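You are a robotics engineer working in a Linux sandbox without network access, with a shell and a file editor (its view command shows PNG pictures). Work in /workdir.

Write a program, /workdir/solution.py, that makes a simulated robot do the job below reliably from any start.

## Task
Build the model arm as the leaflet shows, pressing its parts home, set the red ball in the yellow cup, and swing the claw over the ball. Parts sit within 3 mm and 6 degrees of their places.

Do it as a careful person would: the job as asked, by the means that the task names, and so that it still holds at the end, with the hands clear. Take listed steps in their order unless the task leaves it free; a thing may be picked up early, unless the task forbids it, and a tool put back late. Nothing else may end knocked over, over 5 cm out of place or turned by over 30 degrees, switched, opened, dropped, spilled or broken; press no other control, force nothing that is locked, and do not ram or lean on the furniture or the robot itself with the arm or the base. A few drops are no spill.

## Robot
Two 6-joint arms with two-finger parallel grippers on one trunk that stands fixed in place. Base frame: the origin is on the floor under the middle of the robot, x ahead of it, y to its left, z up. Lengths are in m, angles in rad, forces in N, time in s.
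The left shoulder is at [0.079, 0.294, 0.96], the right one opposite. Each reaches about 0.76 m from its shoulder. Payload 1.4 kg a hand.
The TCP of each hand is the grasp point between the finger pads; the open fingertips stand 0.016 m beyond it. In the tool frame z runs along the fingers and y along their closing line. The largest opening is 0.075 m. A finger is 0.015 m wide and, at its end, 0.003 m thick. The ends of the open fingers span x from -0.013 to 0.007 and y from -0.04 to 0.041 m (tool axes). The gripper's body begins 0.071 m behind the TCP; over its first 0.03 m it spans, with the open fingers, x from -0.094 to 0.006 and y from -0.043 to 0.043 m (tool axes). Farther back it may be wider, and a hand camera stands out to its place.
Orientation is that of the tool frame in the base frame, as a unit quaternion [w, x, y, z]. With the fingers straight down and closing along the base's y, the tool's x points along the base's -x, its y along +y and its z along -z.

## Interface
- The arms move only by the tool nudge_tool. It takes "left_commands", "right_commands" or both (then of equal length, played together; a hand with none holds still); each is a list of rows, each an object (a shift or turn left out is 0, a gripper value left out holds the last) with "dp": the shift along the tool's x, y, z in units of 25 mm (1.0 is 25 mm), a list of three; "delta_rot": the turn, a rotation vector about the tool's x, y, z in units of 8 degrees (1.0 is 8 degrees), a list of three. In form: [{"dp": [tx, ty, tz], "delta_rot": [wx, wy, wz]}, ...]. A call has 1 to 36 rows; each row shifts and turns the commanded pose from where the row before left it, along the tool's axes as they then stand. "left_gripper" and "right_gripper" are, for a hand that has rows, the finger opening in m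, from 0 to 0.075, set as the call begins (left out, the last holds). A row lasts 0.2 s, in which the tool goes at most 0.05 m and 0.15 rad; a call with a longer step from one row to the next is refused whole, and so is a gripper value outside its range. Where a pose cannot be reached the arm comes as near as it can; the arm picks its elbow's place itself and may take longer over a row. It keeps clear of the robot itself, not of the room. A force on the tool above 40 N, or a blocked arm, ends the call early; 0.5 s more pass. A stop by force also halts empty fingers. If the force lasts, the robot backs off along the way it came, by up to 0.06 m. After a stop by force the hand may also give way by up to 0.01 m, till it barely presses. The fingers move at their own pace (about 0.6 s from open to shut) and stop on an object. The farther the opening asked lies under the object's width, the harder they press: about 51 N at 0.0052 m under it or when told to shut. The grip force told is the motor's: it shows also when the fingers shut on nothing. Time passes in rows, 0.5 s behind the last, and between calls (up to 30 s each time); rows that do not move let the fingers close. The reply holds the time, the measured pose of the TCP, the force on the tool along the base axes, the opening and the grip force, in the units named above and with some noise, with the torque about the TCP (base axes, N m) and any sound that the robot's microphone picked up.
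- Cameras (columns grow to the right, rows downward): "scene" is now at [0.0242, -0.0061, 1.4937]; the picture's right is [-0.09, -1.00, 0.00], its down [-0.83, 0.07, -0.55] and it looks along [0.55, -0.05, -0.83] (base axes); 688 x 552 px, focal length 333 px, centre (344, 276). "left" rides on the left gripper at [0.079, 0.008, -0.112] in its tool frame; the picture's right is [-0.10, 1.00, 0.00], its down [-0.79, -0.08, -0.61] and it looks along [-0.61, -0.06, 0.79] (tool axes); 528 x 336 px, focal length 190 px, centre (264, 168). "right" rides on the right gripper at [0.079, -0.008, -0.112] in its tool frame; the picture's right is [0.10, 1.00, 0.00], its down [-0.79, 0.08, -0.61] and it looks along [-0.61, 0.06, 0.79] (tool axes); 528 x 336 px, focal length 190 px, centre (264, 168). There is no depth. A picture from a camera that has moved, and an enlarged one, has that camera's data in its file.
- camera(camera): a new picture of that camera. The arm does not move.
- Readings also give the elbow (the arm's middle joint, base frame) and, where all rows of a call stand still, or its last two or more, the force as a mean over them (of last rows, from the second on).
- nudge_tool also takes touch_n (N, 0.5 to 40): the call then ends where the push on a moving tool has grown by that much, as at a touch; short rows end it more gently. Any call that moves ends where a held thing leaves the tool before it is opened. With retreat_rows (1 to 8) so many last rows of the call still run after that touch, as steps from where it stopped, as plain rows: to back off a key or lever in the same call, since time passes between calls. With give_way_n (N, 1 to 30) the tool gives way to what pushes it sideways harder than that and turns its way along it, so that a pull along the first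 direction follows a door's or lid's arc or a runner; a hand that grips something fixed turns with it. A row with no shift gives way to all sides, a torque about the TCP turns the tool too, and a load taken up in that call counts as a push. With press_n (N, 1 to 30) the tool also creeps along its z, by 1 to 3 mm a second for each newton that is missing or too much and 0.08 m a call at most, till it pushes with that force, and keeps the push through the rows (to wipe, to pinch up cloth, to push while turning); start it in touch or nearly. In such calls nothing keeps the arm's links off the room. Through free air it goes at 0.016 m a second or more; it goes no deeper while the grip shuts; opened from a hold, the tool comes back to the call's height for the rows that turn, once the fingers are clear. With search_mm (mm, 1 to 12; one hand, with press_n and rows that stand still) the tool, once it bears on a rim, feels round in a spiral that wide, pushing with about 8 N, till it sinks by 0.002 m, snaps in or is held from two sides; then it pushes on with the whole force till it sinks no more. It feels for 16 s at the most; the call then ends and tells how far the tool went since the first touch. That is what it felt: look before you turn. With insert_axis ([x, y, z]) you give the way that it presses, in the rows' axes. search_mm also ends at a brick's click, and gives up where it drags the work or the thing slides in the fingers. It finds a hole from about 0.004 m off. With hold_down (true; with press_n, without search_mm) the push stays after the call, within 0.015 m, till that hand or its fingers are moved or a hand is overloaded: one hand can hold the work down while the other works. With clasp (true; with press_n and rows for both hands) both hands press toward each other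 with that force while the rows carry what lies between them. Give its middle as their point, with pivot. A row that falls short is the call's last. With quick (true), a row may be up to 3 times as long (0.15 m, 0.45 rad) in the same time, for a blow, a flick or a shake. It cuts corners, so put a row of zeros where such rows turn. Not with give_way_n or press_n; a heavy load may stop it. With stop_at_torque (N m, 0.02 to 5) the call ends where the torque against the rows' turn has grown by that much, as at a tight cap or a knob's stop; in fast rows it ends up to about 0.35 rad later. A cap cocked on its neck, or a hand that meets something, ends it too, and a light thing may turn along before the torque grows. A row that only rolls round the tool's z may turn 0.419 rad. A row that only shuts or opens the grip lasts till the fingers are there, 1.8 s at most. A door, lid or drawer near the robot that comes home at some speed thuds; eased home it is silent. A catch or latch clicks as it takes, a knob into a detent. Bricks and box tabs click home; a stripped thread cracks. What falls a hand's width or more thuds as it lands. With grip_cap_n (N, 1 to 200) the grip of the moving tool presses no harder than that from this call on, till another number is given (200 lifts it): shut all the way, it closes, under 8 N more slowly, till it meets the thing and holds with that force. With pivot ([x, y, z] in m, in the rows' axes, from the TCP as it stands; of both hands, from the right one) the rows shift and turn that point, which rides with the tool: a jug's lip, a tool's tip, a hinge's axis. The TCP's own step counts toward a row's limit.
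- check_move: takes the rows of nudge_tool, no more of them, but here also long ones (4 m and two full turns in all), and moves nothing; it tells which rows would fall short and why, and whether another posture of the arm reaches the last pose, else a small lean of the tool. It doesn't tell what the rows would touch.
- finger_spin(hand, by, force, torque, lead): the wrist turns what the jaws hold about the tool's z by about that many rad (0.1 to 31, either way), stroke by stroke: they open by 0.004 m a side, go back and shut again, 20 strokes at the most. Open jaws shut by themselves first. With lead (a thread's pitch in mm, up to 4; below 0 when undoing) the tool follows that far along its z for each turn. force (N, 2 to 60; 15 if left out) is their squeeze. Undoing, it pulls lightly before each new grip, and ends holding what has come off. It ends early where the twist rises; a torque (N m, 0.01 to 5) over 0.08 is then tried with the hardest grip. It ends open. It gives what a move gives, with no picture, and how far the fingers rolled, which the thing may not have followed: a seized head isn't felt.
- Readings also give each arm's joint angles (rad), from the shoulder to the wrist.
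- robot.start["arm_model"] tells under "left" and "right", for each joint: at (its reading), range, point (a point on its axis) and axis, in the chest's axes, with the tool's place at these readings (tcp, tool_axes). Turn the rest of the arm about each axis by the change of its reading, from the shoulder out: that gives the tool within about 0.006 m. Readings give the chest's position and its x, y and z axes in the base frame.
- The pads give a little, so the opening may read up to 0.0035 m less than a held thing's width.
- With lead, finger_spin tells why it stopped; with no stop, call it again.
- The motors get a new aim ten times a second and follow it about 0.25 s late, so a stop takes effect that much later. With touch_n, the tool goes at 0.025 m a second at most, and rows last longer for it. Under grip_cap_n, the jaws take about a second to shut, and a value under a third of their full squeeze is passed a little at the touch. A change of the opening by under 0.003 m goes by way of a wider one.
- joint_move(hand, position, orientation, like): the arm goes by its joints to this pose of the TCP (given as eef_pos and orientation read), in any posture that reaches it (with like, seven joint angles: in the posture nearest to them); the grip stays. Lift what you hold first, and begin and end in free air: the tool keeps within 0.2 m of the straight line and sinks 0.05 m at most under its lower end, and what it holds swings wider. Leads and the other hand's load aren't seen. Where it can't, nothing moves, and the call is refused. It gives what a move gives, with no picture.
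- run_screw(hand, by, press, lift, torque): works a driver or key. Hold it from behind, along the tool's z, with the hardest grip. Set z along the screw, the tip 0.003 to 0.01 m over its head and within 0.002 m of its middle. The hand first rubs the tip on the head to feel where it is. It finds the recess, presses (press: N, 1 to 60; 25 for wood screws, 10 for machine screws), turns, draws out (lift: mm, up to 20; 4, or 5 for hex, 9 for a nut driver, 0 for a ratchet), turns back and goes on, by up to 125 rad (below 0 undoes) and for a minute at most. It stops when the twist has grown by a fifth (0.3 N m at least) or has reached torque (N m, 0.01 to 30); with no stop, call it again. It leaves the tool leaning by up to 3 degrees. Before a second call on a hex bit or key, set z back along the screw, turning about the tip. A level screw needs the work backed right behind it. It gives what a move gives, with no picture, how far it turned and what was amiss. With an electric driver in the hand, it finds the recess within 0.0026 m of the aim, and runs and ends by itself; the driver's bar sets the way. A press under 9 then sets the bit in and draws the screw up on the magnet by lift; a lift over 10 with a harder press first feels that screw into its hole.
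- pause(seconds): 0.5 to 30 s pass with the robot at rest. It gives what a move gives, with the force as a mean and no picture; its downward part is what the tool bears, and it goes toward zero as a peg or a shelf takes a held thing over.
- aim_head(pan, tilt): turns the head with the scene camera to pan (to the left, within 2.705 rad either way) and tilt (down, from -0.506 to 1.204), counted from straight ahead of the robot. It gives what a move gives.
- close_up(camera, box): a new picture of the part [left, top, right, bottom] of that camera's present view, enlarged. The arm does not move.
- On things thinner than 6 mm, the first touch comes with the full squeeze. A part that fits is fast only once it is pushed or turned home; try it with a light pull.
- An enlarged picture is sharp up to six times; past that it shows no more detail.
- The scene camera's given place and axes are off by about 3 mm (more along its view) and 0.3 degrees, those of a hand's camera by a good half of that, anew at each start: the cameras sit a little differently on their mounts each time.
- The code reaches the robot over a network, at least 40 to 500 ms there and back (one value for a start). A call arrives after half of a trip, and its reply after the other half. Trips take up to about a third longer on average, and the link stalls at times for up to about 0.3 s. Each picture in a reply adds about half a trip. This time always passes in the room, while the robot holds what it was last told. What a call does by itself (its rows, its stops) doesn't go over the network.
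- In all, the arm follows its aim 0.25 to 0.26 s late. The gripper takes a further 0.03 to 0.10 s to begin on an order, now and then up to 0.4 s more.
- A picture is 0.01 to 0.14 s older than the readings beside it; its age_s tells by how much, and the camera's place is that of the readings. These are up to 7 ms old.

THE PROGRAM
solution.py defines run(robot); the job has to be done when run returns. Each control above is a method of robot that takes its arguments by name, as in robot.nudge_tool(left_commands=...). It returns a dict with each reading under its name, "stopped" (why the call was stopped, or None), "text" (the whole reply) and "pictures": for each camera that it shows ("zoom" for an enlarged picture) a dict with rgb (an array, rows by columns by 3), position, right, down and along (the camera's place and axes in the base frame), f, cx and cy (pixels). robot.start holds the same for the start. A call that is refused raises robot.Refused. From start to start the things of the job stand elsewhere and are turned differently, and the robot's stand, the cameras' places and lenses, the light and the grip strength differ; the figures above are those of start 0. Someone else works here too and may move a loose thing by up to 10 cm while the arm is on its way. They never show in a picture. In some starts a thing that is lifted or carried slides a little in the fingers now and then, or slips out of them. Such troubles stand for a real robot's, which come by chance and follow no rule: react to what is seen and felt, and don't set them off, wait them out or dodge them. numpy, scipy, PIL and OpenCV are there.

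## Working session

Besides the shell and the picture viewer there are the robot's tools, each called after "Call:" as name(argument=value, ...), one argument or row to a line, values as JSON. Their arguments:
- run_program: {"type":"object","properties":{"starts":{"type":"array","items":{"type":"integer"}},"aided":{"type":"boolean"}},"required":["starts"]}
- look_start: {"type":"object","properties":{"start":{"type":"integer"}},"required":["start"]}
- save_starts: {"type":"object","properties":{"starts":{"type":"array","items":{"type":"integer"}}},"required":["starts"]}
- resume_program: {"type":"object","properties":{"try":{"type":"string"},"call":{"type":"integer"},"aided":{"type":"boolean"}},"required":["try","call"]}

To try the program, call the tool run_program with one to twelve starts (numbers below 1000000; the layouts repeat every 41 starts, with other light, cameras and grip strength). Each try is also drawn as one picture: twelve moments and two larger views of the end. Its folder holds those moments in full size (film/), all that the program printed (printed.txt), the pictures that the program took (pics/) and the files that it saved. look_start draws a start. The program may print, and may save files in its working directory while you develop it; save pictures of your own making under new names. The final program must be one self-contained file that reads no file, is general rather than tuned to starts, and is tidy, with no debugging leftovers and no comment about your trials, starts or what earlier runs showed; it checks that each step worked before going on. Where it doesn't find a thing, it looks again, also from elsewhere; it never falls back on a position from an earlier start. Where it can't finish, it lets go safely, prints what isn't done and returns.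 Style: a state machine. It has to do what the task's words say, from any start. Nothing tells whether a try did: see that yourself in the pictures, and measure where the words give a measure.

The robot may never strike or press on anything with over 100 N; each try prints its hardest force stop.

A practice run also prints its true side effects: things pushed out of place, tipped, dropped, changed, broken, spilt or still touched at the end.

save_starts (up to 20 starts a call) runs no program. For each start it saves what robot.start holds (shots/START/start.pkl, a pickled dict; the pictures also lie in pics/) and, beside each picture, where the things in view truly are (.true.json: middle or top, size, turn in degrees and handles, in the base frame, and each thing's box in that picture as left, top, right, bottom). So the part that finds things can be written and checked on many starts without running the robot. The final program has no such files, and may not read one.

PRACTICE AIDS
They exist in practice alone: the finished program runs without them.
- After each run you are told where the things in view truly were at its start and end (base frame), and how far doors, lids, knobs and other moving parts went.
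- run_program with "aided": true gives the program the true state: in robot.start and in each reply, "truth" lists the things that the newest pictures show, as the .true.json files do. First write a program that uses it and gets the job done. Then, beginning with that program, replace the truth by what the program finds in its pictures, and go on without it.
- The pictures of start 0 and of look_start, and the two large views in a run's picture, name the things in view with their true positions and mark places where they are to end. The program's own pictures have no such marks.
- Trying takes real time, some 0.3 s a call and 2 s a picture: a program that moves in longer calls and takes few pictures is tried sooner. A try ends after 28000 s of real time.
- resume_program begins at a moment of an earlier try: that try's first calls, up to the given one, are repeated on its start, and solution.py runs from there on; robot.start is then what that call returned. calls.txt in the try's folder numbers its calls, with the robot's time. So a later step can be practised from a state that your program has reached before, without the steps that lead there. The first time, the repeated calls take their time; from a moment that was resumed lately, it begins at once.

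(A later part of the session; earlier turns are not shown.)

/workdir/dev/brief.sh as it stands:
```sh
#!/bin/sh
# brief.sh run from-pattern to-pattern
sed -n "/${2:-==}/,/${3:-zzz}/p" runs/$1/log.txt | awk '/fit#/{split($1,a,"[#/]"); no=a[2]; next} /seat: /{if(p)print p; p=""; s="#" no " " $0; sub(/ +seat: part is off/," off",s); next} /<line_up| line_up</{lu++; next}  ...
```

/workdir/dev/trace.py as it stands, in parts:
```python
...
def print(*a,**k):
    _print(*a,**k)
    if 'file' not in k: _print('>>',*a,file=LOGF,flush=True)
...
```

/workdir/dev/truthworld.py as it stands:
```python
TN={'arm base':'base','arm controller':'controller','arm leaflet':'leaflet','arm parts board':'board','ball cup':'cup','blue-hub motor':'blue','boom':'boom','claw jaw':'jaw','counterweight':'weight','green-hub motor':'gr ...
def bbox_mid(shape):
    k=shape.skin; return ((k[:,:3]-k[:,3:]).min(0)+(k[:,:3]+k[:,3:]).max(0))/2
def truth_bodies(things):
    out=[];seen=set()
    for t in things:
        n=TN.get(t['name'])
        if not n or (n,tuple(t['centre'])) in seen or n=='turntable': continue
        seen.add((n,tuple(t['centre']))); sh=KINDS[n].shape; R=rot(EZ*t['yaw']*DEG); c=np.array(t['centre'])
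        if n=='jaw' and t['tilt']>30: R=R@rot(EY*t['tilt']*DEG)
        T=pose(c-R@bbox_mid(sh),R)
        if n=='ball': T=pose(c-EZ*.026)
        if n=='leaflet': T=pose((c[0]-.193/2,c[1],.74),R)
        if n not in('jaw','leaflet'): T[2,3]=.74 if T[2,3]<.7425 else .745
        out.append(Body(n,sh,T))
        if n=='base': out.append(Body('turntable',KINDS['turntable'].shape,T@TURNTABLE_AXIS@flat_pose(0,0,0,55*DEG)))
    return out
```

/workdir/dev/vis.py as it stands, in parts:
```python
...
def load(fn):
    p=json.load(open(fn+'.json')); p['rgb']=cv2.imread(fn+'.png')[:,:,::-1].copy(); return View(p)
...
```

View /tmp/m.png

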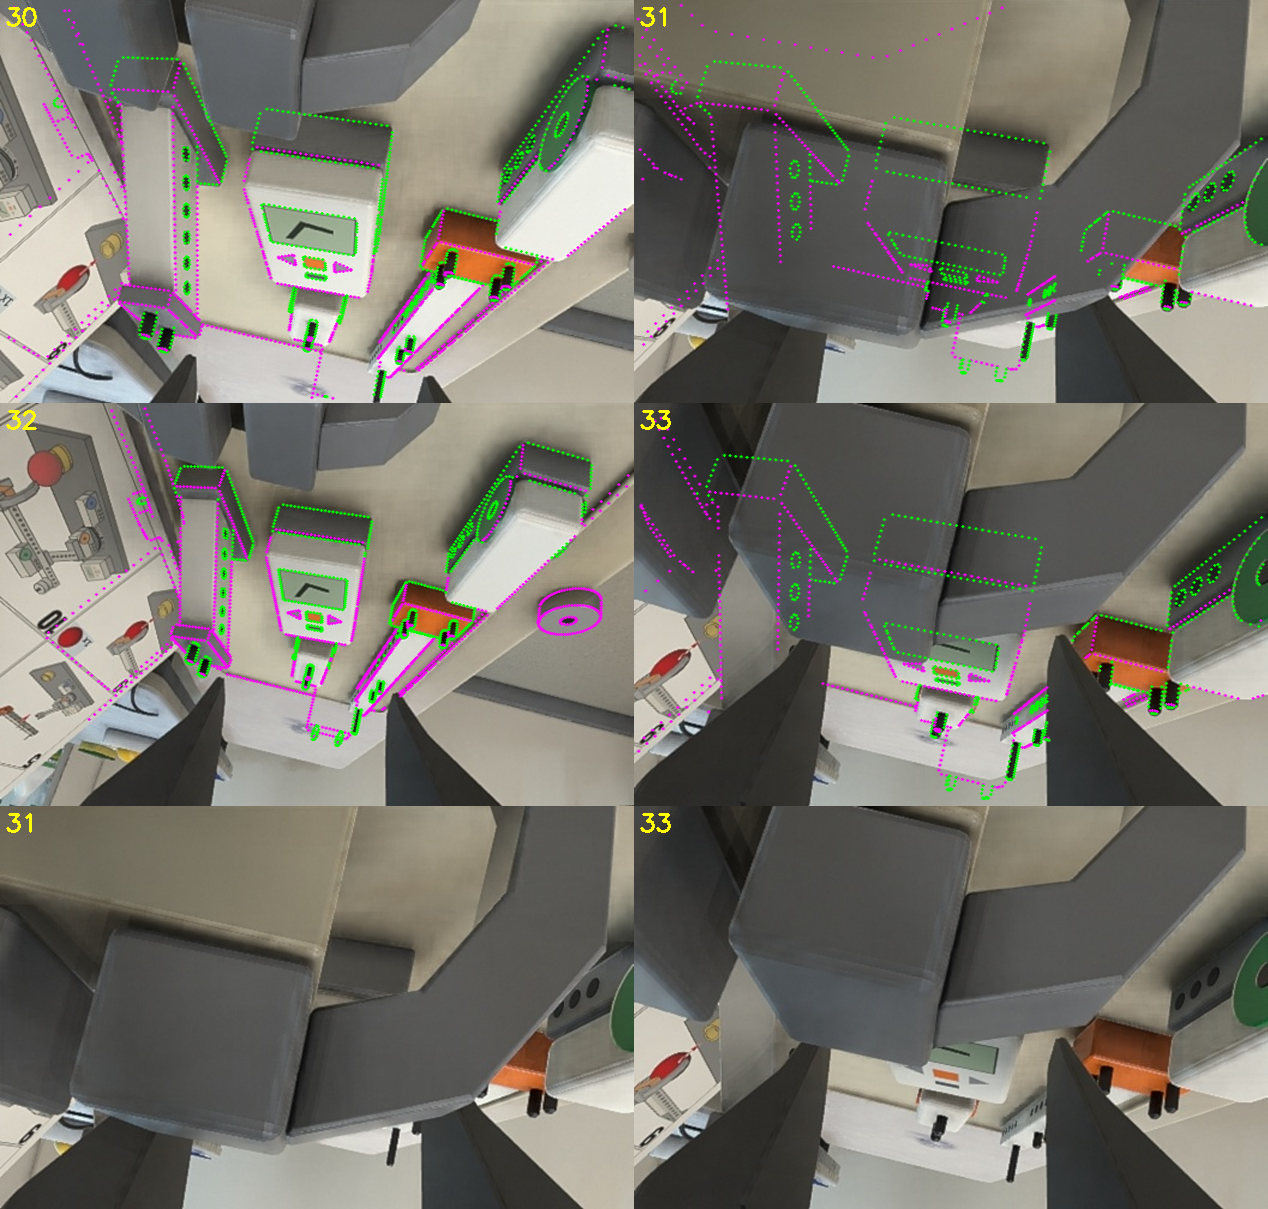

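```bash
cd /workdir && cat dev/t_survey.py; python3 - <<'P'
import json,glob
for s in range(20):
  for f in sorted(glob.glob('shots/%d/pics/*scene*.true.json'%s)):
    d=json.load(open(f)); o=''
    for t in (d if isinstance(d,list) else d.get('things',d)):
        if t['name'] in('arm base','arm parts board','claw jaw','arm leaflet'): o+=' %s(%.0f,%.0f,%.0f y%.0f t%.0f)'%(t['name'][-5:],*[1000*x for x in t['centre']],t['yaw'],t['tilt'])
    print(s,o)
P
ls runs | tr '\n' ' '; nproc; free -g
```

```text
exec(open('dev/vis.py').read()); exec(open('dev/truthworld.py').read())
_s=Finder.search; LOG=[]
def s2(self,n,r,*a,**k):
    x=_s(self,n,r,*a,**k); LOG.append('%s%s %.2f'%(n[:4],'+' if len(r)>1 else '',x[0])); return x
Finder.search=s2
for s in map(int,sys.argv[1:]):
    LOG.clear(); r='runs/009_start%d'%s; t0=time.time(); w=World(); F=Finder(tiles_of(r),w,(.24,.76,-.66,.44)); tb=truth_bodies(truth(r)); F.survey(); m=w.missing(); t1=time.time()
    bad=[]
    for t in tb:
        c=[b for b in w.bodies() if b.name==t.name and norm((b.middle-t.middle)[:2])<.022]
        if not c: bad.append(t.name)
        elif t.name not in('jaw','cup','weight','ball','turntable') and abs(gap(t.T,c[0].T)[5])>.1: bad.append(t.name+' yaw')
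    print(s,'%.0fs'%(t1-t0),'missing',m,'BAD',bad,'tt %.1f'%np.degrees(gap(w.model['base'].T,w.model['turntable'].T)[5]),len(w.clutter),[l for l in LOG if float(l.split()[1])<.6],end=' ')
    pickle.dump((w.floor,[(b.name,b.T) for b in w.loose],{n:b.T for n,b in w.model.items()},[(b.shape.solids[0]['corners']) for b in w.clutter]),open('dev/world%d.pkl'%s,'wb'))
    im=draw(F.view,w.loose+list(w.model.values()),s=1)
    for b in w.clutter: c=b.shape.solids[0]['corners']; cv2.polylines(im,[F.view.project(c[:len(c)//2]).astype(np.int32)],True,(0,255,255),3)
    cv2.imwrite('/tmp/s%d.png'%s,im); t0=time.time(); F.survey(); print('again %.0fs'%(time.time()-t0))
0   base(517,-199,753 y-85 t0) w jaw(602,28,779 y-90 t2) w jaw(427,33,757 y38 t102) board(540,180,774 y-90 t0) aflet(745,68,873 y-90 t0)
1   base(522,-425,753 y-2 t0) w jaw(420,-72,756 y-175 t89) w jaw(514,-292,751 y6 t89)
2   base(512,-297,753 y-92 t0) w jaw(602,-72,779 y-90 t2) w jaw(654,-324,751 y-170 t89) board(540,80,774 y-90 t0)
3   base(397,-301,753 y-88 t0) w jaw(452,-72,779 y-90 t2) w jaw(439,-21,756 y-174 t89) board(390,80,774 y-90 t0) aflet(595,-32,873 y-90 t0)
4   base(509,-244,753 y89 t0) w jaw(602,-22,779 y-90 t2) w jaw(550,-22,779 y90 t2) board(540,130,774 y-90 t0)
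5   base(435,-200,753 y-90 t0) w jaw(561,-317,751 y-27 t89) w jaw(303,-68,748 y-6 t76) board(440,180,774 y-90 t0) aflet(645,68,873 y-90 t0)
6   base(448,-300,753 y-92 t0) w jaw(556,-326,751 y-121 t89) w jaw(518,-86,757 y-167 t61) board(430,68,774 y-88 t0) aflet(645,-32,873 y-90 t0)
7   base(435,-300,753 y-90 t0) w jaw(414,53,756 y-113 t89) w jaw(576,-348,751 y-6 t89)
8   base(465,-215,753 y-89 t0) w jaw(390,-27,751 y94 t89) w jaw(657,-203,751 y153 t89) board(490,180,774 y-90 t0) aflet(695,68,873 y-90 t0)
9   base(493,-160,753 y-89 t0) w jaw(654,-189,751 y162 t89) w jaw(485,78,756 y26 t89) board(490,230,774 y-90 t0)
10   base(534,-361,753 y-86 t0) w jaw(499,-178,754 y90 t89) w jaw(605,-20,756 y-110 t89) board(540,30,774 y-90 t0)
11   base(428,-194,753 y-87 t0) w jaw(575,-233,751 y-120 t89) w jaw(326,78,754 y0 t89) board(440,180,774 y-90 t0) aflet(645,68,873 y-90 t0)
12   base(544,-209,753 y-88 t0) w jaw(695,-199,751 y112 t89) w jaw(522,42,756 y-147 t89)
13   base(461,-144,753 y-88 t0) w jaw(552,78,779 y-90 t2) w jaw(500,78,779 y90 t2) board(490,230,774 y-90 t0) aflet(695,118,873 y-90 t0)
14   base(407,-272,753 y-90 t0) w jaw(505,-74,754 y90 t91) w jaw(597,-292,751 y-46 t89)
15   base(433,-210,753 y-89 t0) w jaw(616,-258,751 y17 t89) w jaw(475,-15,757 y-28 t90) board(440,180,774 y-90 t0) aflet(645,68,873 y-90 t0)
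16   base(463,-297,753 y-86 t0) w jaw(571,-78,756 y180 t89) w jaw(560,142,757 y68 t92) board(490,80,774 y-90 t0) aflet(695,-32,873 y-90 t0)
17   base(479,-255,753 y-91 t0) w jaw(540,-22,779 y-89 t2) w jaw(488,-23,779 y91 t2)
18   base(535,-240,753 y-88 t0) w jaw(489,-14,756 y-78 t89) w jaw(550,-22,779 y90 t2) board(540,130,774 y-90 t0)
19   base(545,-217,753 y-89 t0) w jaw(602,28,779 y-90 t2) w jaw(550,28,779 y90 t2) board(540,180,774 y-90 t0)
002_start1 003_start0 004_start0 004_start1 005_start0 005_start1 006_start0 007_start0 007_start3 008_start0 009_start1 009_start10 009_start14 009_start15 009_start16 009_start2 009_start3 009_start4 009_start5 009_start6 009_start8 009_start9 010_start0 011_start0 012_start3 013_start3 014_start12 014_start3 015_start16 015_start3 016_start3 016_start8 017_start0 017_start1 017_start2 017_start3 018_start1 018_start4 018_start8 018_start9 019_start1 020_start1 020_start10 020_start4 020_start5 020_start8 020_start9 2
               total        used        free      shared  buff/cache   available
Mem:               3           0           3           0           0           3
Swap:              0           0           0
```

```bash
cd /workdir && W=170 dev/brief.sh 020_start9 | grep -v INSPECT | cut -c1-230
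```

```text
== 0 call 0 BEGIN  
== 0 call 3 SURVEY  
  (survey cpu 24s)
  world leaf(679,121,131) boar(496,234,33) ball(463,-358,26) cup(505,187,15) cont(544,379,20) boom(430,307,27) stru(565,128,47) oran(495,297,26) gree(426,141,20) blue(561
== 0 call 12 PICK cup R(505,187,5)t44/g58 c0.8 route 2.9
== 63 call 26 MOUNT cup R(499,-272,16)t45/g58 c0.4 route 0.4
#6 off [2.6 0.6 14.3 | 0.5 -0.7 -0.0] swing 53.4 grip [-0.1 1.8 0.3 | 0.0 -0.6 0.0] lu4
 l0.0 [-0.9 0.2 5.1] p2 [-0.6 -0.6 -1.2]SNAP
>> The cup is in place.
== 88 call 41 PICK blue L(561,297,5)t45/g45L c2.3 route 4.2
== 124 call 56 MOUNT blue L(448,-185,16)t46/g45 c0.2 route 0.2
#14 off [2.0 -1.0 16.5 | 0.0 -0.1 -0.3] swing 55.4 grip [0.0 -0.7 0.3 | 0.5 -2.3 -0.0] lu3
 l0.0 [ 0.3 -0.5 12.2] l1.5 [-0.6 -0.2 8.5] l3.0 [-0.8 -0.9 1.9] p2 [ 0.6 -0.5 0.7]SNAP
>> The blue motor is in place.
== 152 call 72 PICK controller L(544,379,5)t10/g66 c0.1 route 4.9
!! Trouble: the left arm was stopped: stopped in row 10 (left hand): the held thing left the tool; the commanded pose is now the measured one
>> Trouble: the left arm was stopped: stopped in row 10 (left hand): the held thing left the tool; the commanded pose is now the measured one.
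== 179 call 83 RECOVER  
== 184 call 85 SURVEY  
  (survey cpu 9s)
  world leaf(679,121,131) boar(495,234,33) ball(463,-358,26) boom(430,307,27) stru(565,128,47) oran(495,297,26) gree(426,141,20) weig(373,86,6) weig(374,211,5) jaw(658,-1
== 188 call 96 PICK controller L(545,378,5)t20/g66 c0.1 route 5.3
== 224 call 106 STAGE controller L(545,225,5)t20/g66 c0.3 route 4.9
 p1 [ 2.1 -0.6 -0.1]
== 245 call 116 PICK controller L(547,225,6)t20/g66 c0.1 route 1.5
== 275 call 129 MOUNT controller L(496,-38,16)t20/g58 c1.2 route 1.2
#34 off [1.0 -0.5 13.2 | -1.1 -0.9 -0.1] swing 55.6 grip [0.4 0.2 0.4 | -0.2 -0.3 -0.2] lu13
 l0.0 [-1.4 1. 3.3] p2 [-1.4 -0.4 -0.3]SNAP
>> The controller is in place.
== 316 call 155 PICK orange L(495,297,5)t30/g45 c0.2 route 1.0
== 340 call 165 MOUNT orange L(497,-112,28)t29/g45 c0.2 route 0.2
#42 off [0.9 -0.5 13.3 | -0.4 0.2 -0.5] swing 55.3 grip [-1.0 -0.5 -1.1 | -0.2 -1.4 -0.0] lu6
 l0.0 [-0.1 -0.4 10.8] l1.5 [-0.5 -0.3 5.2] p2 [-0.2 -1. 1.4]SNAP
>> The orange motor is in place.
== 371 call 183 PICK strut L(569,136,5)t39/g38L c1.7 route 3.0
== 397 call 195 MOUNT strut L(497,-111,60)t37/g38 c0.1 route 0.1
#52 off [0.9 1.0 14.2 | 0.3 -0.4 0.6] swing 55.0 grip [-0.3 -0.5 -1.2 | 0.0 -0.0 0.2] lu19
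 l0.0 [-0.1 0.5 9.3] l1.5 [-0.2 0.5 8.6] l3.0 [-0.6 -0.1 8. ] l4.5 [-0.8 -0.6 8. ]
    after#53 off [-0.9 -1.7 9.2 | -0.4 0.3 0.4] swing 54.7 grip [-0.4 -0.6 -1.1 | -0.1 0.1 0.4]
#55 off [0.5 -0.8 17.2 | -0.2 -0.3 -0.4] swing 54.9 grip [-0.3 -0.5 -1.2 | 0.1 -0.2 0.3] lu1
 l0.0 [-0.8 0. 8.7] l1.5 [-0.7 -0.4 8.7] l3.0 [-0.6 -2.2 -0.6] p2 [ 1.5 -1.4 0.2]SNAP
>> The strut is in place.
  (choose cpu 16s)
== 466 call 240 PICK jaw R(638,-197,13)t42/g28L c5.4 route 22.5
!! Trouble: the right hand stays 15 mm short of the jaw
>> Trouble: the right hand stays 15 mm short of the jaw.
== 517 call 254 RECOVER  
== 521 call 256 SURVEY  
  world leaf(679,121,132) boar(495,234,33) ball(463,-358,26) boom(430,307,27) gree(426,141,20) weig(373,86,6) weig(374,211,5) jaw(657,-187,9) jaw(488,81,15) missing [] sw
  (choose cpu 14s)
== 528 call 267 PICK jaw R(637,-199,12)t37/g28L c5.2 route 23.3
  (choose cpu 9s)
== 580 call 281 STAGE jaw R(500,185,18)t43/g20 c2.0 route 15.0
 p1 [ 0.5 -0.2 -0.4]
== 613 call 292 PICK boom L(430,348,6)t20/g38 c0.6 route 8.2
!! Trouble: the left camera does not show things where they were seen
>> Trouble: the left camera does not show things where they were seen.
== 643 call 299 RECOVER  
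== 648 call 301 SURVEY  
  (survey cpu 8s)
  world leaf(679,121,132) boar(495,233,33) ball(463,-358,26) gree(426,141,20) weig(373,86,6) weig(374,211,5) jaw(489,81,15) jaw(516,172,15) boom(460,305,27) missing [] sw
== 655 call 312 PICK boom L(459,346,5)t10/g38 c0.4 route 8.5
== 695 call 323 HAND_OVER boom L(416,0,220)t36/g32 c0.0 R(416,0,220)t23/g38 c0.0 route 7.4
== 740 call 343 MOUNT boom R(517,-126,135)t39/g38 c1.8 route 1.8
!! Trouble: the strut does not show where it was
>> Trouble: the strut does not show where it was.
== 751 call 345 RECOVER  
== 754 call 346 SURVEY  
  world leaf(679,121,132) boar(495,233,33) ball(463,-358,26) gree(426,141,20) weig(372,86,6) weig(374,211,5) jaw(489,81,15) jaw(516,172,15) missing [] swing 54.0
== 760 call 357 MOUNT boom R(517,-126,135)t39/g38 c1.7 route 1.7
!! Trouble: the strut does not show where it was
>> Trouble: the strut does not show where it was.
== 778 call 359 RECOVER  
== 781 call 360 SURVEY  
  world leaf(679,121,132) boar(495,233,33) ball(463,-358,26) gree(426,141,20) weig(373,86,6) weig(374,211,5) jaw(489,81,15) jaw(516,172,15) missing [] swing 54.0
!! Trouble: there is no way to bring the boom to its place
  (choose cpu 8s)
>> Trouble: there is no way to bring the boom to its place.
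== 787 call 371 RECOVER  
== 787 call 371 SURVEY  
  world leaf(679,121,132) boar(495,233,33) ball(463,-358,26) gree(426,141,20) weig(373,86,6) weig(374,211,5) jaw(489,81,15) jaw(516,172,15) missing [] swing 54.1
== 787 call 380 STAGE boom R(300,225,41)t25/g38 c1.9 route 1.9
 p1 [-0.6 2.9 10.5]
!! Trouble: the boom is not where it was seen
>> Trouble: the boom is not where it was seen.
== 848 call 394 RECOVER  
== 852 call 395 SURVEY  
  (survey cpu 32s)
  world leaf(679,121,132) boar(495,233,32) ball(463,-358,26) gree(426,141,20) weig(373,86,6) weig(374,211,5) jaw(489,81,15) jaw(516,172,15) missing ['boom'] swing 54.1
== 861 call 407 SEARCH  
  (search cpu 88s)
  world leaf(679,121,132) boar(495,233,32) ball(463,-358,26) gree(426,141,20) weig(373,86,6) weig(374,211,5) jaw(489,81,15) jaw(516,172,15) missing ['boom'] swing 54.1
!! Trouble: the boom is not to be found
>> Trouble: the boom is not to be found.
== 1014 call 447 RECOVER  
== 1040 call 449 SURVEY  
  (survey cpu 31s)
  world leaf(679,121,132) boar(495,233,32) ball(463,-358,26) gree(426,141,20) weig(373,86,6) weig(374,211,5) jaw(489,81,15) jaw(516,172,15) missing ['boom'] swing 54.1
== 1043 call 460 SEARCH  
  (search cpu 78s)
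  world leaf(679,121,132) boar(495,233,32) ball(463,-358,26) gree(426,141,20) weig(373,86,6) weig(374,211,5) jaw(489,81,15) jaw(516,172,15) missing ['boom'] swing 54.1
!! Trouble: the boom is not to be found
>> Trouble: the boom is not to be found.
== 1189 call 504 RECOVER  
== 1214 call 506 SURVEY  
  (survey cpu 31s)
  world leaf(679,121,132) boar(495,233,32) ball(463,-358,26) gree(426,141,20) weig(372,86,6) weig(374,211,6) jaw(489,81,15) jaw(516,172,15) missing ['boom'] swing 54.1
== 1218 call 517 SEARCH  
  world leaf(679,121,132) boar(495,233,32) ball(463,-358,26) gree(426,141,20) weig(372,86,6) weig(374,211,6) jaw(489,81,15) jaw(516,172,15) missing ['boom'] swing 54.1
>> capped at 520
>> calls 521, time 1260, cpu 452
```

```bash
cd /workdir && sed -n '/call 240 PICK/,/call 254 RECOVER/p;/call 292 PICK/,/call 299 RECOVER/p;/call 323 HAND_OVER/,/call 345 RECOVER/p' runs/020_start9/log.txt | cut -c1-170 | grep -v 'find_load.*m0.[0-3]' | head -120
```

```text
== 466 call 240 PICK jaw R(638,-197,13)t42/g28L c5.4 route 22.5
   492 l travel<park<hand_for n28 at [211.4 605.1 975.2] miss [2.1 2.1 -6.2 | -0.9 0.8 -0.3] w37.9 F [-0.2, -0.6, -0.8] 
   500 r travel<pick<pick n18 at [ 646.5 -233.   850.5] miss [-9.6 7.8 -4.2 | 0.2 1.6 0.6] w27.9 F [-4.2, -0.7, -0.9] 
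     fit#57/169 find_self 15 [-0.0 -4.4 1.2 | -0.3 0.4 -0.3] m0.83 n286
     fit#57/170 find_part jaw [0.2 0.0 -0.4 | -0.0 -0.2 0.1] m0.79 n190
     fit#57/171 find_part jaw [0.6 0.5 -0.8 | -0.0 -0.5 0.1] m0.79 n190
   503 r go<pick<pick n9 at [ 669.8 -209.8  785. ] miss [-8.8 7.2 -6.9 | 0.3 1.0 1.1] w27.9 F [-0.7, -0.9, -0.9] 
     fit#58/172 find_self 15 [-0.3 2.2 -0.9 | 0.3 0.1 0.0] m0.77 n159
     fit#58/173 find_part jaw [0.3 0.3 -0.2 | 0.0 0.1 -0.2] m0.79 n159
   505 r trim<pick<pick n3 at [ 669.6 -207.4  786.4] miss [-8.1 5.1 -8.6 | -0.2 1.4 0.5] w27.9 F [-5.6, 0.2, 0.3] 
   507 r trim<pick<pick n3 at [ 669.  -204.8  787.5] miss [-7.8 2.1 -8.1 | 0.5 1.5 0.4] w27.9 F [-8.3, -0.7, -0.1] 
   508 r trim<pick<pick n3 at [ 670.  -204.9  788.5] miss [-8.7 2.6 -9.6 | -0.2 1.5 0.3] w27.9 F [-0.3, 0.2, 1.1] 
   511 r go<pick<pick n8 at [ 681.7 -198.2  766.3] miss [-11.5 4.2 -13.7 | -0.3 2.2 0.3] w27.9 F [-1.3, 0.0, 1.2] 
     fit#59/174 find_self 15 [0.3 0.3 0.7 | 0.0 -0.1 0.0] m0.36 n140
     fit#59/175 find_self 15 [0.3 0.3 0.8 | 0.0 -0.1 0.0] m0.37 n140
     fit#59/176 find_part jaw [0.0 -0.0 -0.0 | -0.1 -0.2 -0.1] m0.36 n140
     fit#59/177 find_part jaw [-0.5 -0.9 -0.6 | -2.8 -0.6 0.2] m0.46 n138
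     fit#59/178 find_part jaw [-0.5 -0.9 -0.6 | -2.8 -0.5 0.2] m0.46 n138
   514 r trim<pick<pick n3 at [ 681.7 -198.3  765.4] miss [-11.7 4.0 -12.9 | -0.3 2.1 0.5] w27.9 F [-6.1, -0.3, 2.3] 
   515 r trim<pick<pick n3 at [ 683.6 -196.6  765.3] miss [-13.6 2.0 -12.8 | -0.3 2.8 0.3] w27.9 F [-1.9, 0.0, 1.3] 
   517 r trim<pick<pick n3 at [ 683.8 -195.9  765.3] miss [-13.7 1.4 -12.9 | -1.3 3.1 -0.3] w27.9 F [-4.6, 0.7, 2.6] 
!! Trouble: the right hand stays 15 mm short of the jaw
>> Trouble: the right hand stays 15 mm short of the jaw.
== 517 call 254 RECOVER  
== 613 call 292 PICK boom L(430,348,6)t20/g38 c0.6 route 8.2
   632 r travel<park<hand_for n30 at [ 212.7 -596.2  964.8] miss [-2.2 5.5 -0.1 | 1.2 0.5 1.0] w19.7 F [1.6, -2.5, 0.8] 
   639 l travel<pick<pick n27 at [431.7 223.  866.2] miss [-1.8 2.5 1.8 | -0.1 0.1 0.2] w37.9 F [0.0, 0.0, -0.6] 
     fit#67/276 find_self 15 [-2.2 -0.2 -0.1 | 0.4 0.6 -0.5] m0.85 n949
     fit#67/277 find_part boom [0.1 -0.1 0.1 | 0.0 0.1 0.0] m0.94 n500
     fit#67/278 find_part boom [0.1 -0.1 0.1 | 0.0 0.2 0.0] m0.95 n500
   643 l go<pick<pick n9 at [430.5 243.1 789.5] miss [-0.4 -1.2 1.6 | -0.3 -0.1 0.1] w37.9 F [0.7, -0.6, -1.2] 
     fit#68/279 find_self 15 [0.2 1.1 -1.0 | -0.1 0.5 -0.5] m0.28 n832
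     fit#68/280 find_self 15 [3.6 -1.8 2.5 | -0.4 -0.1 -1.0] m0.15 n823
!! Trouble: the left camera does not show things where they were seen
>> Trouble: the left camera does not show things where they were seen.
== 643 call 299 RECOVER  
== 695 call 323 HAND_OVER boom L(416,0,220)t36/g32 c0.0 R(416,0,220)t23/g38 c0.0 route 7.4
   706 l travel<take_over<hand_over n23 at [370.1  89.6 935.7] miss [0.4 -2.8 4.1 | -0.4 -0.8 -0.7] w19.0 F [0.7, -0.7, -0.2] 
     fit#73/289 find_load boom [0.3 0.2 0.1 | 0.3 -0.2 0.1] m0.91 n338
   713 r travel<take_over<hand_over n26 at [ 406.   -19.7 1021.3] miss [0.4 -0.8 5.3 | -0.1 0.5 -1.0] w37.8 F [3.2, 0.6, 1.0] 
     fit#74/290 take_over boom [-5.5 0.9 -3.8 | 0.6 0.9 -0.5] m0.94 n203
   716 r go<take_over<hand_over n6 at [ 400.7  -10.6 1004. ] miss [2.2 -2.2 -0.5 | -0.4 0.3 -0.5] w37.8 F [-1.8, -0.1, -1.6] 
     fit#75/291 take_over boom [-0.9 0.6 0.1 | 0.3 0.0 0.4] m0.83 n197
   718 r go<take_over<hand_over n6 at [405.3  -3.9 980.2] miss [-1.4 0.2 2.9 | 0.2 0.0 0.1] w37.8 F [0.3, 1.5, 0.9] 
   720 r trim<take_over<hand_over n3 at [402.2  -5.7 979.5] miss [2.1 1.2 3.6 | 0.3 -0.7 0.2] w37.8 F [0.1, 0.3, -0.1] 
   722 r trim<take_over<hand_over n3 at [402.5  -5.3 980. ] miss [1.9 0.8 3.1 | 0.4 -0.5 -0.2] w37.8 F [-2.5, -1.3, -1.9] 
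     fit#76/292 take_over boom [0.2 -0.7 0.7 | 0.0 -0.1 0.0] m0.89 n203
   724 r go<take_over<hand_over n5 at [405.5   3.  966.6] miss [-0.3 -0.3 0.7 | -0.1 -0.3 -0.3] w37.8 F [3.6, 2.0, 1.2] 
     fit#77/293 take_over boom [0.9 -0.1 -0.8 | -0.3 -0.2 -0.2] m0.85 n175
   726 r shut_on<take_over<hand_over n1 at [406.4   3.3 966.8]  w19.5 F [2.1, 2.0, 1.2] 
   727 l relax<let_go<take_over n2 at [369.8  88.9 936.3]  w19.0 F [0.3, -1.9, -0.2] 
   729 l let_go<take_over<hand_over n1 at [369.8  88.9 936.4]  w32.2 F [0.6, -1.1, -0.3] 
   732 l go<take_over<hand_over n10 at [346.6 108.7 978.1] miss [-0.3 -2.6 -1.0 | 0.3 0.6 -0.3] w32.2 F [-1.5, 1.6, -0.3] 
   740 l travel<park<take_over n35 at [213.4 607.2 967.3] miss [0.2 0.6 0.9 | 0.3 0.1 0.1] w32.2 F [0.5, 0.8, -0.5] 
     fit#78/294 find_load boom [-1.6 -0.8 -0.8 | -0.5 -0.3 -1.0] m0.87 n183
== 740 call 343 MOUNT boom R(517,-126,135)t39/g38 c1.8 route 1.8
   751 r travel<hover<fit_part n36 at [ 511.8 -124.4  939. ] miss [0.3 -0.1 4.4 | -1.5 -0.7 0.3] w19.5 F [-0.2, 0.0, -0.6] 
     fit#79/295 find_load boom [1.1 1.3 -0.0 | 0.4 0.6 -0.4] m0.86 n180
     fit#79/296 find_self 5 [-2.1 2.6 -0.5 | 0.5 0.3 -0.2] m0.87 n656
     fit#79/297 find_model 3 [0.0 0.0 0.0 | 0.0 0.0 0.0] m0.00 n0
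     fit#79/298 find_seat strut [0.0 0.0 0.0 | 0.0 0.0 0.0] m0.00 n0
!! Trouble: the strut does not show where it was
>> Trouble: the strut does not show where it was.
== 751 call 345 RECOVER  
```

```bash
cd /workdir && C=3 S=1.0 python3 dev/show.py 020_start9 59 67 68 68r 79 79r
```

```text
(no output)
```

View /tmp/m.png

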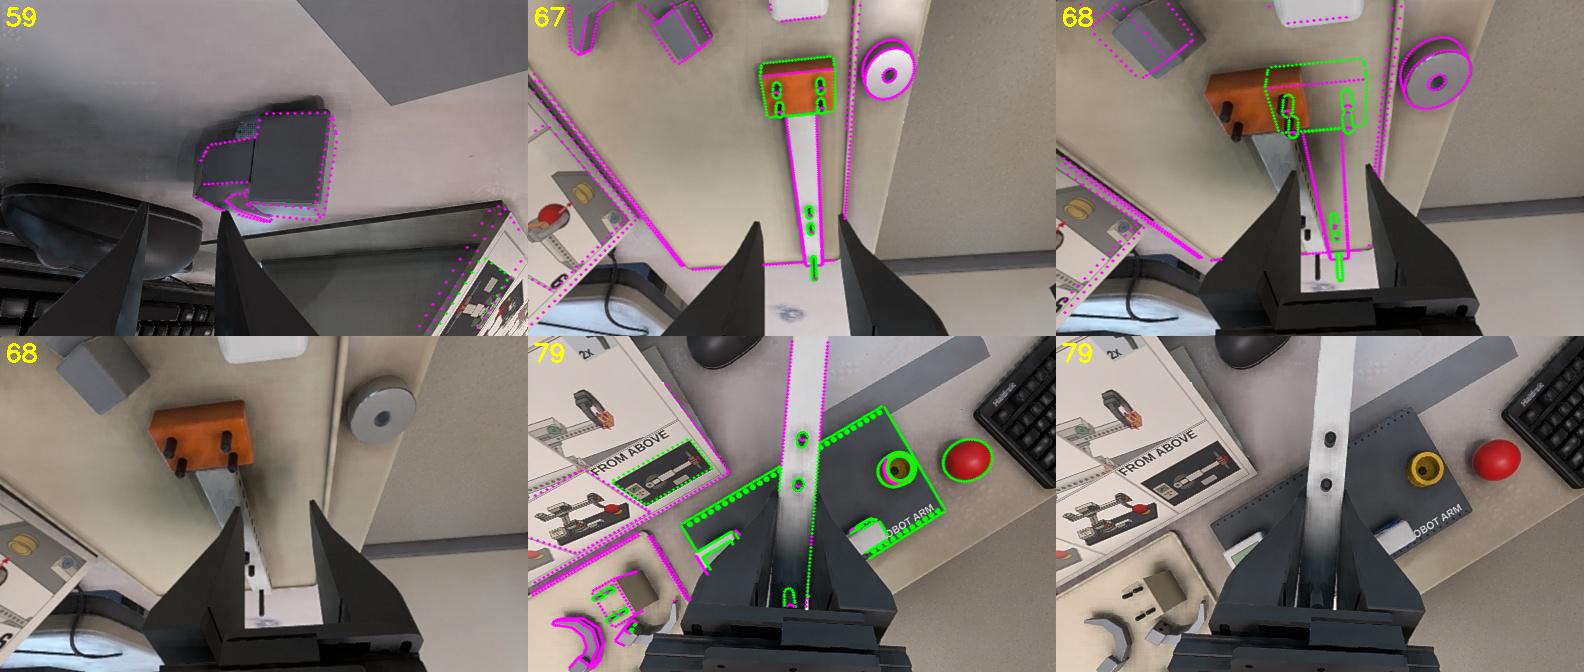

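```bash
cd /workdir && W=170 dev/brief.sh 020_start8 | grep -v 'INSPECT\|^>> Tr\|RECOVER\|SURVEY' | sed -n '/PICK strut/,$p' | cut -c1-200
```

```text
== 455 call 247 PICK strut R(481,89,5)t38/g38 c0.2 route 1.5
== 487 call 257 MOUNT strut R(462,-173,60)t38/g38 c0.2 route 0.2
#61 off [1.4 0.6 14.0 | 0.2 -0.7 -0.4] swing 56.0 grip [0.4 -0.4 0.2 | -0.1 0.7 -0.2] lu3
 l0.0 [0.2 0.4 7. ] l1.5 [ 0.2 -0.2 5.2] p2 [ 0.4 0. -0.2]SNAP
>> The strut is in place.
  (choose cpu 12s)
== 509 call 272 PICK jaw R(634,-217,14)t42/g28L c6.1 route 22.7
  (choose cpu 10s)
== 542 call 285 STAGE jaw R(475,185,19)t49/g28 c0.8 route 13.5
 p1 [-0.1 0.6 1.4]
== 578 call 298 PICK boom L(423,291,5)t20/g30 c2.4 route 10.0
== 617 call 313 HAND_OVER boom L(396,0,220)t45/g32 c0.0 R(396,0,220)t27/g38 c0.0 route 6.6
== 662 call 336 MOUNT boom R(483,-186,135)t45/g38 c0.2 route 0.2
#81 off [-0.6 -0.6 12.1 | -0.5 -0.5 1.6] swing 54.1 grip [-0.6 -0.0 -0.4 | -0.1 0.2 -0.3] lu4
 l0.0 [-0.1 0.4 10.7] l1.5 [ 0.2 0.1 10.5] l3.0 [-0.4 -0.3 4.7] p2 [ 0.7 -0.1 3.7] p4 [ 0.5 -0.9 3.3] p6 [ 0.5 -0. 3.2] p8 [ 0.7 -0.4 3.3] p10 [ 0.8 -0.6 3.5] p12 [ 0.9 -
    after#82 off [0.6 0.4 3.1 | -0.2 -0.1 -0.0] swing 54.2 grip [-0.6 -0.1 -0.2 | -0.1 -0.1 -0.3]
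#83 off [1.0 0.7 18.9 | -0.4 0.3 0.3] swing 53.9 grip [-0.5 -0.1 -0.2 | 0.0 -0.1 -0.3] lu1
 l0.0 [-0.7 0.5 6.7] l1.5 [-0.7 0.5 6.3] p2 [-0.6 0.6 3.5] p2 [-0.6 0.2 3.1] p4 [-0.3 0.4 3. ] p6 [-0.2 0.6 3.1] p8 [-0. 0.4 3.3] p10 [0.3 0.4 3.1] p12 [0.4 0.1 3.3] p14 
    after#84 off [0.0 0.6 2.6 | 0.1 0.4 0.2] swing 54.0 grip [-0.4 -0.1 0.2 | -0.0 -0.6 -0.2]
#86 off [1.8 0.2 18.3 | 0.3 -0.5 -1.6] swing 55.1 grip [-0.4 -0.1 0.3 | 0.0 -0.7 -0.2] lu9
 l0.0 [-0.5 0.1 9.9] l1.5 [-0.5 0. 10. ] l3.0 [-0.5 0.1 9.9] l4.5 [-1.8 -0.1 3.2] p2 [-2.4 0.2 2.6] p4 [-2.1 0.1 2.7] p6 [-1.6 -0.1 2.6] p8 [-1.5 -0.4 2.8] p10 [-1.6 -0.2
    after#87 off [-0.4 -0.1 2.6 | -0.2 0.2 -0.0] swing 55.2 grip [-0.5 -0.0 0.4 | 0.0 -0.9 -0.0]
#88 off [-1.2 -1.0 17.0 | -0.2 -0.1 -0.6] swing 55.6 grip [-0.4 -0.0 0.3 | 0.1 -0.7 0.0] lu3
 l0.0 [-0. -1.1 10.6] l1.5 [ 0.1 -0.6 10.2] l3.0 [ 0.6 -0.9 10. ] l4.5 [0.8 0.2 3.5] p2 [ 0.5 -0.4 2.8] p4 [0.8 0.2 3. ] p6 [ 0.9 -0.4 3. ] p8 [ 1. -0.7 2.8] p10 [ 1.1 -0
    after#89 off [-0.4 -0.8 4.7 | -1.3 -1.6 0.7] swing 54.4 grip [-0.5 0.5 -1.2 | 0.2 0.9 0.6]
#91 off [0.3 1.6 14.6 | 0.3 -1.1 -1.0] swing 55.4 grip [-0.5 0.5 -0.2 | 0.2 -0.2 0.7] lu5
 l0.0 [-0.1 0.7 11.3] l1.5 [-0.1 0.9 11.5] l3.0 [ 0.3 0.1 11.6] l4.5 [ 0.4 -0. 11.9]
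    after#92 off [0.7 1.6 11.9 | -0.6 -0.6 0.7] swing 54.9 grip [-0.6 0.4 -0.5 | 0.2 0.2 0.7]
#94 off [0.0 -1.7 13.9 | -0.9 -0.4 0.8] swing 54.0 grip [-0.6 0.7 -1.1 | 0.4 1.0 0.9] lu6
 l0.0 [ 0.4 0.5 12. ] l1.5 [ 0.5 0.2 11.9] l3.0 [ 0.8 -0.3 11.6] l4.5 [-0.9 0.3 4.5] p2 [-0.9 1.2 3.9] p4 [-0.8 1.3 3.8] p6 [-0.7 1.3 4. ] p8 [-0.5 1.1 4.2] p10 [-0.4 1. 
    after#95 off [-0.3 -0.2 3.5 | 0.2 0.2 1.3] swing 53.5 grip [-0.5 0.4 -0.2 | 0.2 -0.1 0.6]
!! Trouble: the boom does not go home
  world leaf(673,65,131) boar(488,177,34) ball(626,-364,26) gree(470,34,20) weig(365,60,5) weig(368,242,5) jaw(388,-30,10) jaw(491,182,15) missing [] swing 55.0
== 811 call 464 MOUNT boom R(483,-186,135)t44/g38 c0.2 route 0.2
#97 off [0.8 -0.3 15.7 | -0.5 -0.3 0.3] swing 54.6 grip [-0.5 0.4 -0.3 | 0.2 -0.0 0.6] lu1
 l0.0 [ 0.4 -0.4 10.8] l1.5 [-0.6 -1.1 4.6] p2 [-0.9 -0.5 3.6] p4 [-0.6 -0.3 3.4] p6 [-0.6 -0.2 3.3] p8 [-0.4 -0.4 3.6] p10 [-0.2 -0.5 3.7] p12 [ 0.1 -0.9 4.1] p14 [ 0.1 
    after#98 off [-0.1 -0.0 3.7 | -0.4 -0.1 1.7] swing 53.0 grip [-0.6 0.4 -0.2 | 0.2 -0.1 0.6]
#101 off [1.4 0.4 15.3 | -0.8 -0.5 0.1] swing 55.9 grip [-0.6 0.3 -0.1 | 0.2 -0.3 0.6] lu7
 l0.0 [ 1. -0.4 11.2] l1.5 [ 0.9 -0.5 11.2] l3.0 [ 0.9 -0.7 11.4] l4.5 [ 0.9 -1.5 11.1]
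    after#102 off [-1.8 0.1 5.1 | -1.4 0.8 0.2] swing 55.7 grip [-0.6 0.4 -0.3 | 0.2 0.0 0.7]
#104 off [2.5 0.7 16.5 | -0.9 -0.3 -1.4] swing 56.7 grip [-0.5 0.3 -0.2 | 0.2 -0.2 0.6] lu4
 l0.0 [ 0.8 -0.3 12.4] l1.5 [ 1. -0.6 12.5] l3.0 [ 0.6 0.3 12.6] l4.5 [ 0.5 0.9 12.6]
    after#105 off [2.0 0.7 12.5 | -1.5 0.0 -1.0] swing 56.4 grip [-0.7 0.3 -0.4 | 0.2 0.1 0.6]
>> capped at 520
>> calls 521, time 887, cpu 158
```

```bash
cd /workdir && W=170 dev/brief.sh 020_start10 | grep -v 'INSPECT\|^>> Tr\|RECOVER\|SURVEY' | sed -n '/PICK orange/,$p' | cut -c1-200
```

```text
== 352 call 166 PICK orange R(554,83,5)t44/g75L c2.2 route 5.1
!! Trouble: the right fingers shut to 65 mm on the orange
  world leaf(732,-83,131) boar(546,30,34) ball(573,-568,26) boom(481,102,27) stru(670,175,42) oran(554,82,26) gree(478,-63,20) weig(430,-49,5) weig(707,-404,5) jaw(611,-1
== 386 call 188 PICK orange R(554,82,5)t49/g75L c2.3 route 5.6
!! Trouble: the right fingers shut to 65 mm on the orange
  world leaf(732,-83,131) boar(546,30,34) ball(574,-568,26) boom(481,102,27) stru(670,175,42) oran(554,80,26) gree(478,-63,20) weig(430,-49,5) weig(707,-404,5) jaw(611,-1
== 436 call 210 PICK orange R(554,80,5)t43/g75L c2.2 route 6.1
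!! Trouble: the right fingers shut to 65 mm on the orange
  world leaf(732,-83,131) boar(546,30,34) ball(573,-568,26) boom(481,102,27) stru(670,175,42) oran(554,79,26) gree(478,-63,20) weig(430,-49,5) weig(707,-404,5) jaw(611,-1
== 484 call 231 PICK orange R(554,79,5)t49/g75L c2.3 route 6.6
!! Trouble: the right fingers shut to 65 mm on the orange
  world leaf(732,-83,131) boar(546,30,34) ball(573,-568,26) boom(481,102,27) stru(670,175,42) oran(554,79,26) gree(478,-63,20) weig(430,-49,5) weig(707,-404,5) jaw(611,-1
== 537 call 255 PICK orange L(554,79,5)t38/g75 c0.2 route 6.8
== 580 call 269 STAGE orange L(520,-100,6)t38/g75 c0.1 route 4.4
 p1 [-0.5 -0. -0.5]
== 602 call 281 PICK orange R(520,-100,5)t9/g75 c0.1 route 1.3
== 638 call 295 MOUNT orange R(538,-317,28)t10/g75 c0.1 route 0.1
#64 off [0.9 -0.1 12.5 | -0.1 -0.2 -0.2] swing 55.4 grip [-0.2 -0.5 -0.6 | 0.4 -0.1 -0.1] lu3
 l0.0 [ 0.8 -0.6 12.6] l1.5 [-1. -0.4 7.3] l3.0 [-0.9 -0.3 5.7] p2 [-0.9 0.8 0.1]SNAP
>> The orange motor is in place.
== 669 call 311 PICK strut L(667,167,-0)t38/g50 c0.3 route 6.7
== 704 call 327 STAGE strut L(487,-128,6)t38/g50 c0.2 route 3.4
 p1 [-0.9 -1.6 0.3]
== 728 call 339 PICK strut R(486,-130,6)t10/g38 c0.0 route 0.1
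== 765 call 353 MOUNT strut R(538,-317,60)t10/g38 c0.0 route 0.0
#78 off [2.4 -0.8 15.5 | -0.0 -0.2 0.4] swing 54.9 grip [-1.1 0.3 -0.8 | -0.3 -0.8 0.3] lu4
 l0.0 [ 0.8 -0.6 12.6] l1.5 [-1.4 0.1 9. ] l3.0 [-1.2 -0.2 1.9] p2 [-0.9 0.4 0.4]SNAP
>> The strut is in place.
== 792 call 369 PICK weight R(707,-404,-0)t44/g48 c3.3 route 9.7
== 821 call 383 STAGE weight R(545,-25,6)t44/g48 c0.3 route 4.4
 p1 [ 0.1 2.9 -0.7]
== 848 call 395 PICK boom L(481,143,5)t0/g38 c0.2 route 4.8
== 879 call 407 STAGE boom L(488,60,6)t0/g38 c0.3 route 4.6
 p1 [0.1 0.4 0.2]
== 902 call 419 PICK boom R(488,60,5)t30/g38 c0.7 route 1.5
== 935 call 432 MOUNT boom R(559,-329,135)t30/g38 c0.1 route 0.1
#100 off [1.0 0.7 12.3 | 0.9 -0.2 -1.1] swing 56.7 grip [-2.0 0.2 0.9 | 0.4 -0.2 0.1] lu9
 l0.0 [ 0.1 -0.9 5.9] p2 [ 0. -0.7 0.8]SNAP
>> The boom is in place.
== 970 call 452 PICK weight R(430,-49,-0)t20/g48 c0.6 route 1.0
== 997 call 465 MOUNT weight R(516,-304,151)t20/g48 c0.0 route 0.0
#107 off [-0.5 -0.7 30.4 | -0.2 -0.6 0.0] swing 56.6 grip [1.2 -0.1 1.1 | 0.0 -0.2 -0.0] lu3
 l0.0 [-0.7 0.1 27. ] l1.5 [-0.7 0.1 25.9] l3.0 [-0.6 0. 25.6] l4.0 [ 0.2 0.2 20.2] p2 [ 0. 0.4 10.1] p2 [-0.2 1. 1.7] p2 [-0.4 -0. -0.9] p2 [ 0.3 0.5 -1. ] p4 [ 0.2 0.1 
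>> The lower counterweight is in place.
== 1031 call 485 PICK weight R(545,-22,5)t20/g48 c1.0 route 1.3
== 1054 call 496 MOUNT weight R(516,-304,162)t20/g48 c0.0 route 0.0
#116 off [1.2 -0.2 23.0 | -0.6 -0.4 -0.0] swing 56.6 grip [-0.5 0.2 0.7 | 0.1 -0.1 -0.0] lu11
 l0.0 [-0.7 0.3 7.4] p2 [-0.6 -0.1 -0.8] p2 [-0.4 -0. -0.9] p4 [-0. -0.1 -1.3]
>> capped at 520
>> calls 521, time 1095, cpu 169
```

```bash
cd /workdir && sed -n '/call 336 MOUNT/,/fit#83/p' runs/020_start8/log.txt | cut -c1-200 | grep -v 'line_up' | head -60; echo; sed -n '/call 166 PICK/,/RECOVER/p' runs/020_start10/log.txt | cut -c1-170 | head -40
```

```text
== 662 call 336 MOUNT boom R(483,-186,135)t45/g38 c0.2 route 0.2
   673 r travel<hover<fit_part n23 at [ 475.8 -181.4  943. ] miss [0.9 -0.5 -0.2 | -0.1 -0.1 -0.1] w19.8 F [-0.8, -1.3, -0.3] 
     fit#80/387 find_load boom [-0.2 0.2 -0.2 | 0.2 -0.1 0.4] m0.86 n138
     fit#80/388 find_self 5 [0.1 -0.8 -1.7 | -0.1 0.1 -0.0] m0.87 n295
     fit#80/389 find_model 3 [0.0 -0.0 0.0 | 0.0 0.0 -0.0] m0.87 n143
     fit#80/390 find_seat strut [0.2 -0.1 0.1 | -0.0 -0.0 -0.0] m0.86 n143
    seat: part is off [-1.2 1.6 53.5 | 0.7 -0.2 0.2] swing 55.2 grip [-0.4 -0.1 0.3 | -0.2 -0.7 -0.4]
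   676 r go<align<fit_part n8 at [ 475.7 -183.3  902.4] miss [1.9 1.7 4.7 | 0.2 -0.8 -0.3] w19.8 F [-1.6, -1.6, 0.4] 
     fit#81/391 find_load boom [-0.0 0.1 0.6 | -0.4 -0.8 0.3] m0.74 n142
     fit#81/392 find_self 5 [0.3 -0.4 0.1 | 0.1 -0.1 -0.2] m0.80 n83
     fit#81/393 find_model 3 [-0.0 -0.0 -0.0 | 0.0 -0.0 -1.2] m0.77 n22
     fit#81/394 find_seat strut [0.0 -0.1 -0.0 | -0.0 -0.0 0.0] m0.76 n22
    seat: part is off [-0.6 -0.6 12.1 | -0.5 -0.5 1.6] swing 54.1 grip [-0.6 -0.0 -0.4 | -0.1 0.2 -0.3]
   682 r lean<push_home<fit_part n2 at [ 476. -182.  901.]  w19.8 F [-1.7, -1.4, 1.5] 
      lean 0.0 N part-point [-0.1  0.4 10.7]
   684 r lean<push_home<fit_part n2 at [ 476.2 -182.3  900.8]  w19.8 F [-0.9, -2.3, 2.4] 
      lean 1.5 N part-point [ 0.2  0.1 10.5]
   685 r lean<push_home<fit_part n2 at [ 475.7 -182.6  894.9]  w19.8 F [0.4, -0.9, 2.6] 
      lean 3.0 N part-point [-0.4 -0.3  4.7]
   686 r press<push_home<fit_part n2 at [ 476.9 -182.3  894. ]  w19.8 F [-6.5, -3.2, 3.3] 
      press 2 N part-point [ 0.7 -0.1  3.7]
   687 r press<push_home<fit_part n2 at [ 476.8 -183.1  893.6]  w19.8 F [-0.8, 2.3, 11.2] 
      press 4 N part-point [ 0.5 -0.9  3.3]
   688 r press<push_home<fit_part n2 at [ 476.7 -182.2  893.5]  w19.8 F [0.0, 2.0, 13.3] 
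      press 6 N part-point [ 0.5 -0.   3.2]
   689 r press<push_home<fit_part n2 at [ 476.9 -182.5  893.6]  w19.8 F [-1.2, 1.7, 16.1] 
      press 8 N part-point [ 0.7 -0.4  3.3]
   690 r press<push_home<fit_part n2 at [ 477.  -182.7  893.8]  w19.8 F [-2.4, 1.6, 15.9] 
      press 10 N part-point [ 0.8 -0.6  3.5]
   692 r press<push_home<fit_part n2 at [ 477.1 -182.7  893.9]  w19.8 F [-2.1, 0.6, 19.4] 
      press 12 N part-point [ 0.9 -0.6  3.7]
   693 r press<push_home<fit_part n2 at [ 477.  -183.2  893.6]  w19.8 F [-1.6, 1.9, 20.8] 
      press 14 N part-point [ 0.9 -1.1  3.4]
   694 r relax<fit_part<mount n1 at [ 476.8 -182.2  893.4]  w19.8 F [-3.4, -2.5, 0.7] 
     fit#82/395 find_load boom [-0.0 0.1 0.3 | -0.3 -0.6 0.3] m0.77 n142
     fit#82/396 find_self 5 [-0.1 -0.5 -0.3 | 0.0 0.0 -0.1] m0.85 n173
     fit#82/397 find_model 3 [0.0 0.0 0.0 | -0.0 0.0 0.1] m0.87 n19
     fit#82/398 find_seat strut [-0.1 0.1 0.0 | 0.0 0.0 0.0] m0.87 n19
    seat: part is off [0.6 0.4 3.1 | -0.2 -0.1 -0.0] swing 54.2 grip [-0.6 -0.1 -0.2 | -0.1 -0.1 -0.3]
   696 r go<fit_part<mount n6 at [ 477.5 -181.9  909.4] miss [-0.6 0.2 -2.9 | 0.1 -0.3 -0.0] w19.8 F [1.8, 0.1, 1.2] 
     fit#83/399 find_load boom [-0.1 0.2 0.4 | -0.4 -0.5 0.3] m0.80 n140

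== 352 call 166 PICK orange R(554,83,5)t44/g75L c2.2 route 5.1
   359 r travel<pick<pick n15 at [500.7  83.3 852.9] miss [1.9 -3.3 -0.3 | -0.5 -0.3 -1.4] w74.7 F [0.1, 0.4, -0.9] 
     fit#39/102 find_self 15 [1.3 1.2 2.8 | 0.6 -0.0 -0.1] m0.81 n1089
     fit#39/103 find_part orange [0.0 -0.0 -0.1 | 0.1 0.3 0.1] m0.85 n317
     fit#39/104 find_part orange [0.1 -0.1 -0.1 | 0.2 0.8 0.1] m0.85 n317
   363 r go<pick<pick n8 at [536.8  79.  787.7] miss [-0.7 2.6 -1.5 | -0.3 0.0 -0.0] w74.7 F [-2.2, -1.0, 0.8] 
     fit#40/105 find_self 15 [0.1 0.8 0.8 | 0.1 -0.2 -0.1] m0.79 n767
     fit#40/106 find_part orange [-0.3 0.0 0.1 | 0.0 0.1 0.3] m0.86 n277
   366 r trim<pick<pick n3 at [535.9  79.5 786.8] miss [-0.7 1.2 -0.5 | 0.2 0.2 0.3] w74.7 F [-0.8, 0.2, -0.7] 
   367 r trim<pick<pick n3 at [535.3  81.2 787.1] miss [0.5 -0.8 -0.3 | 0.1 0.0 -0.2] w74.7 F [2.7, 3.3, -0.8] 
   370 r go<pick<pick n7 at [546.8  82.5 763.4] miss [1.4 -0.2 -2.2 | -0.1 -0.2 0.1] w74.7 F [-1.0, -0.7, 0.9] 
     fit#41/107 find_self 15 [-0.1 0.4 0.8 | 0.0 -0.0 -0.1] m0.79 n670
     fit#41/108 find_part orange [-0.1 0.1 -0.0 | -0.1 -0.2 0.0] m0.82 n259
   373 r shut_on<pick<pick n1 at [547.2  81.9 762.8]  w64.8 F [0.6, 1.3, 0.4] 
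!! Trouble: the right fingers shut to 65 mm on the orange
>> Trouble: the right fingers shut to 65 mm on the orange.
== 373 call 175 RECOVER  
```

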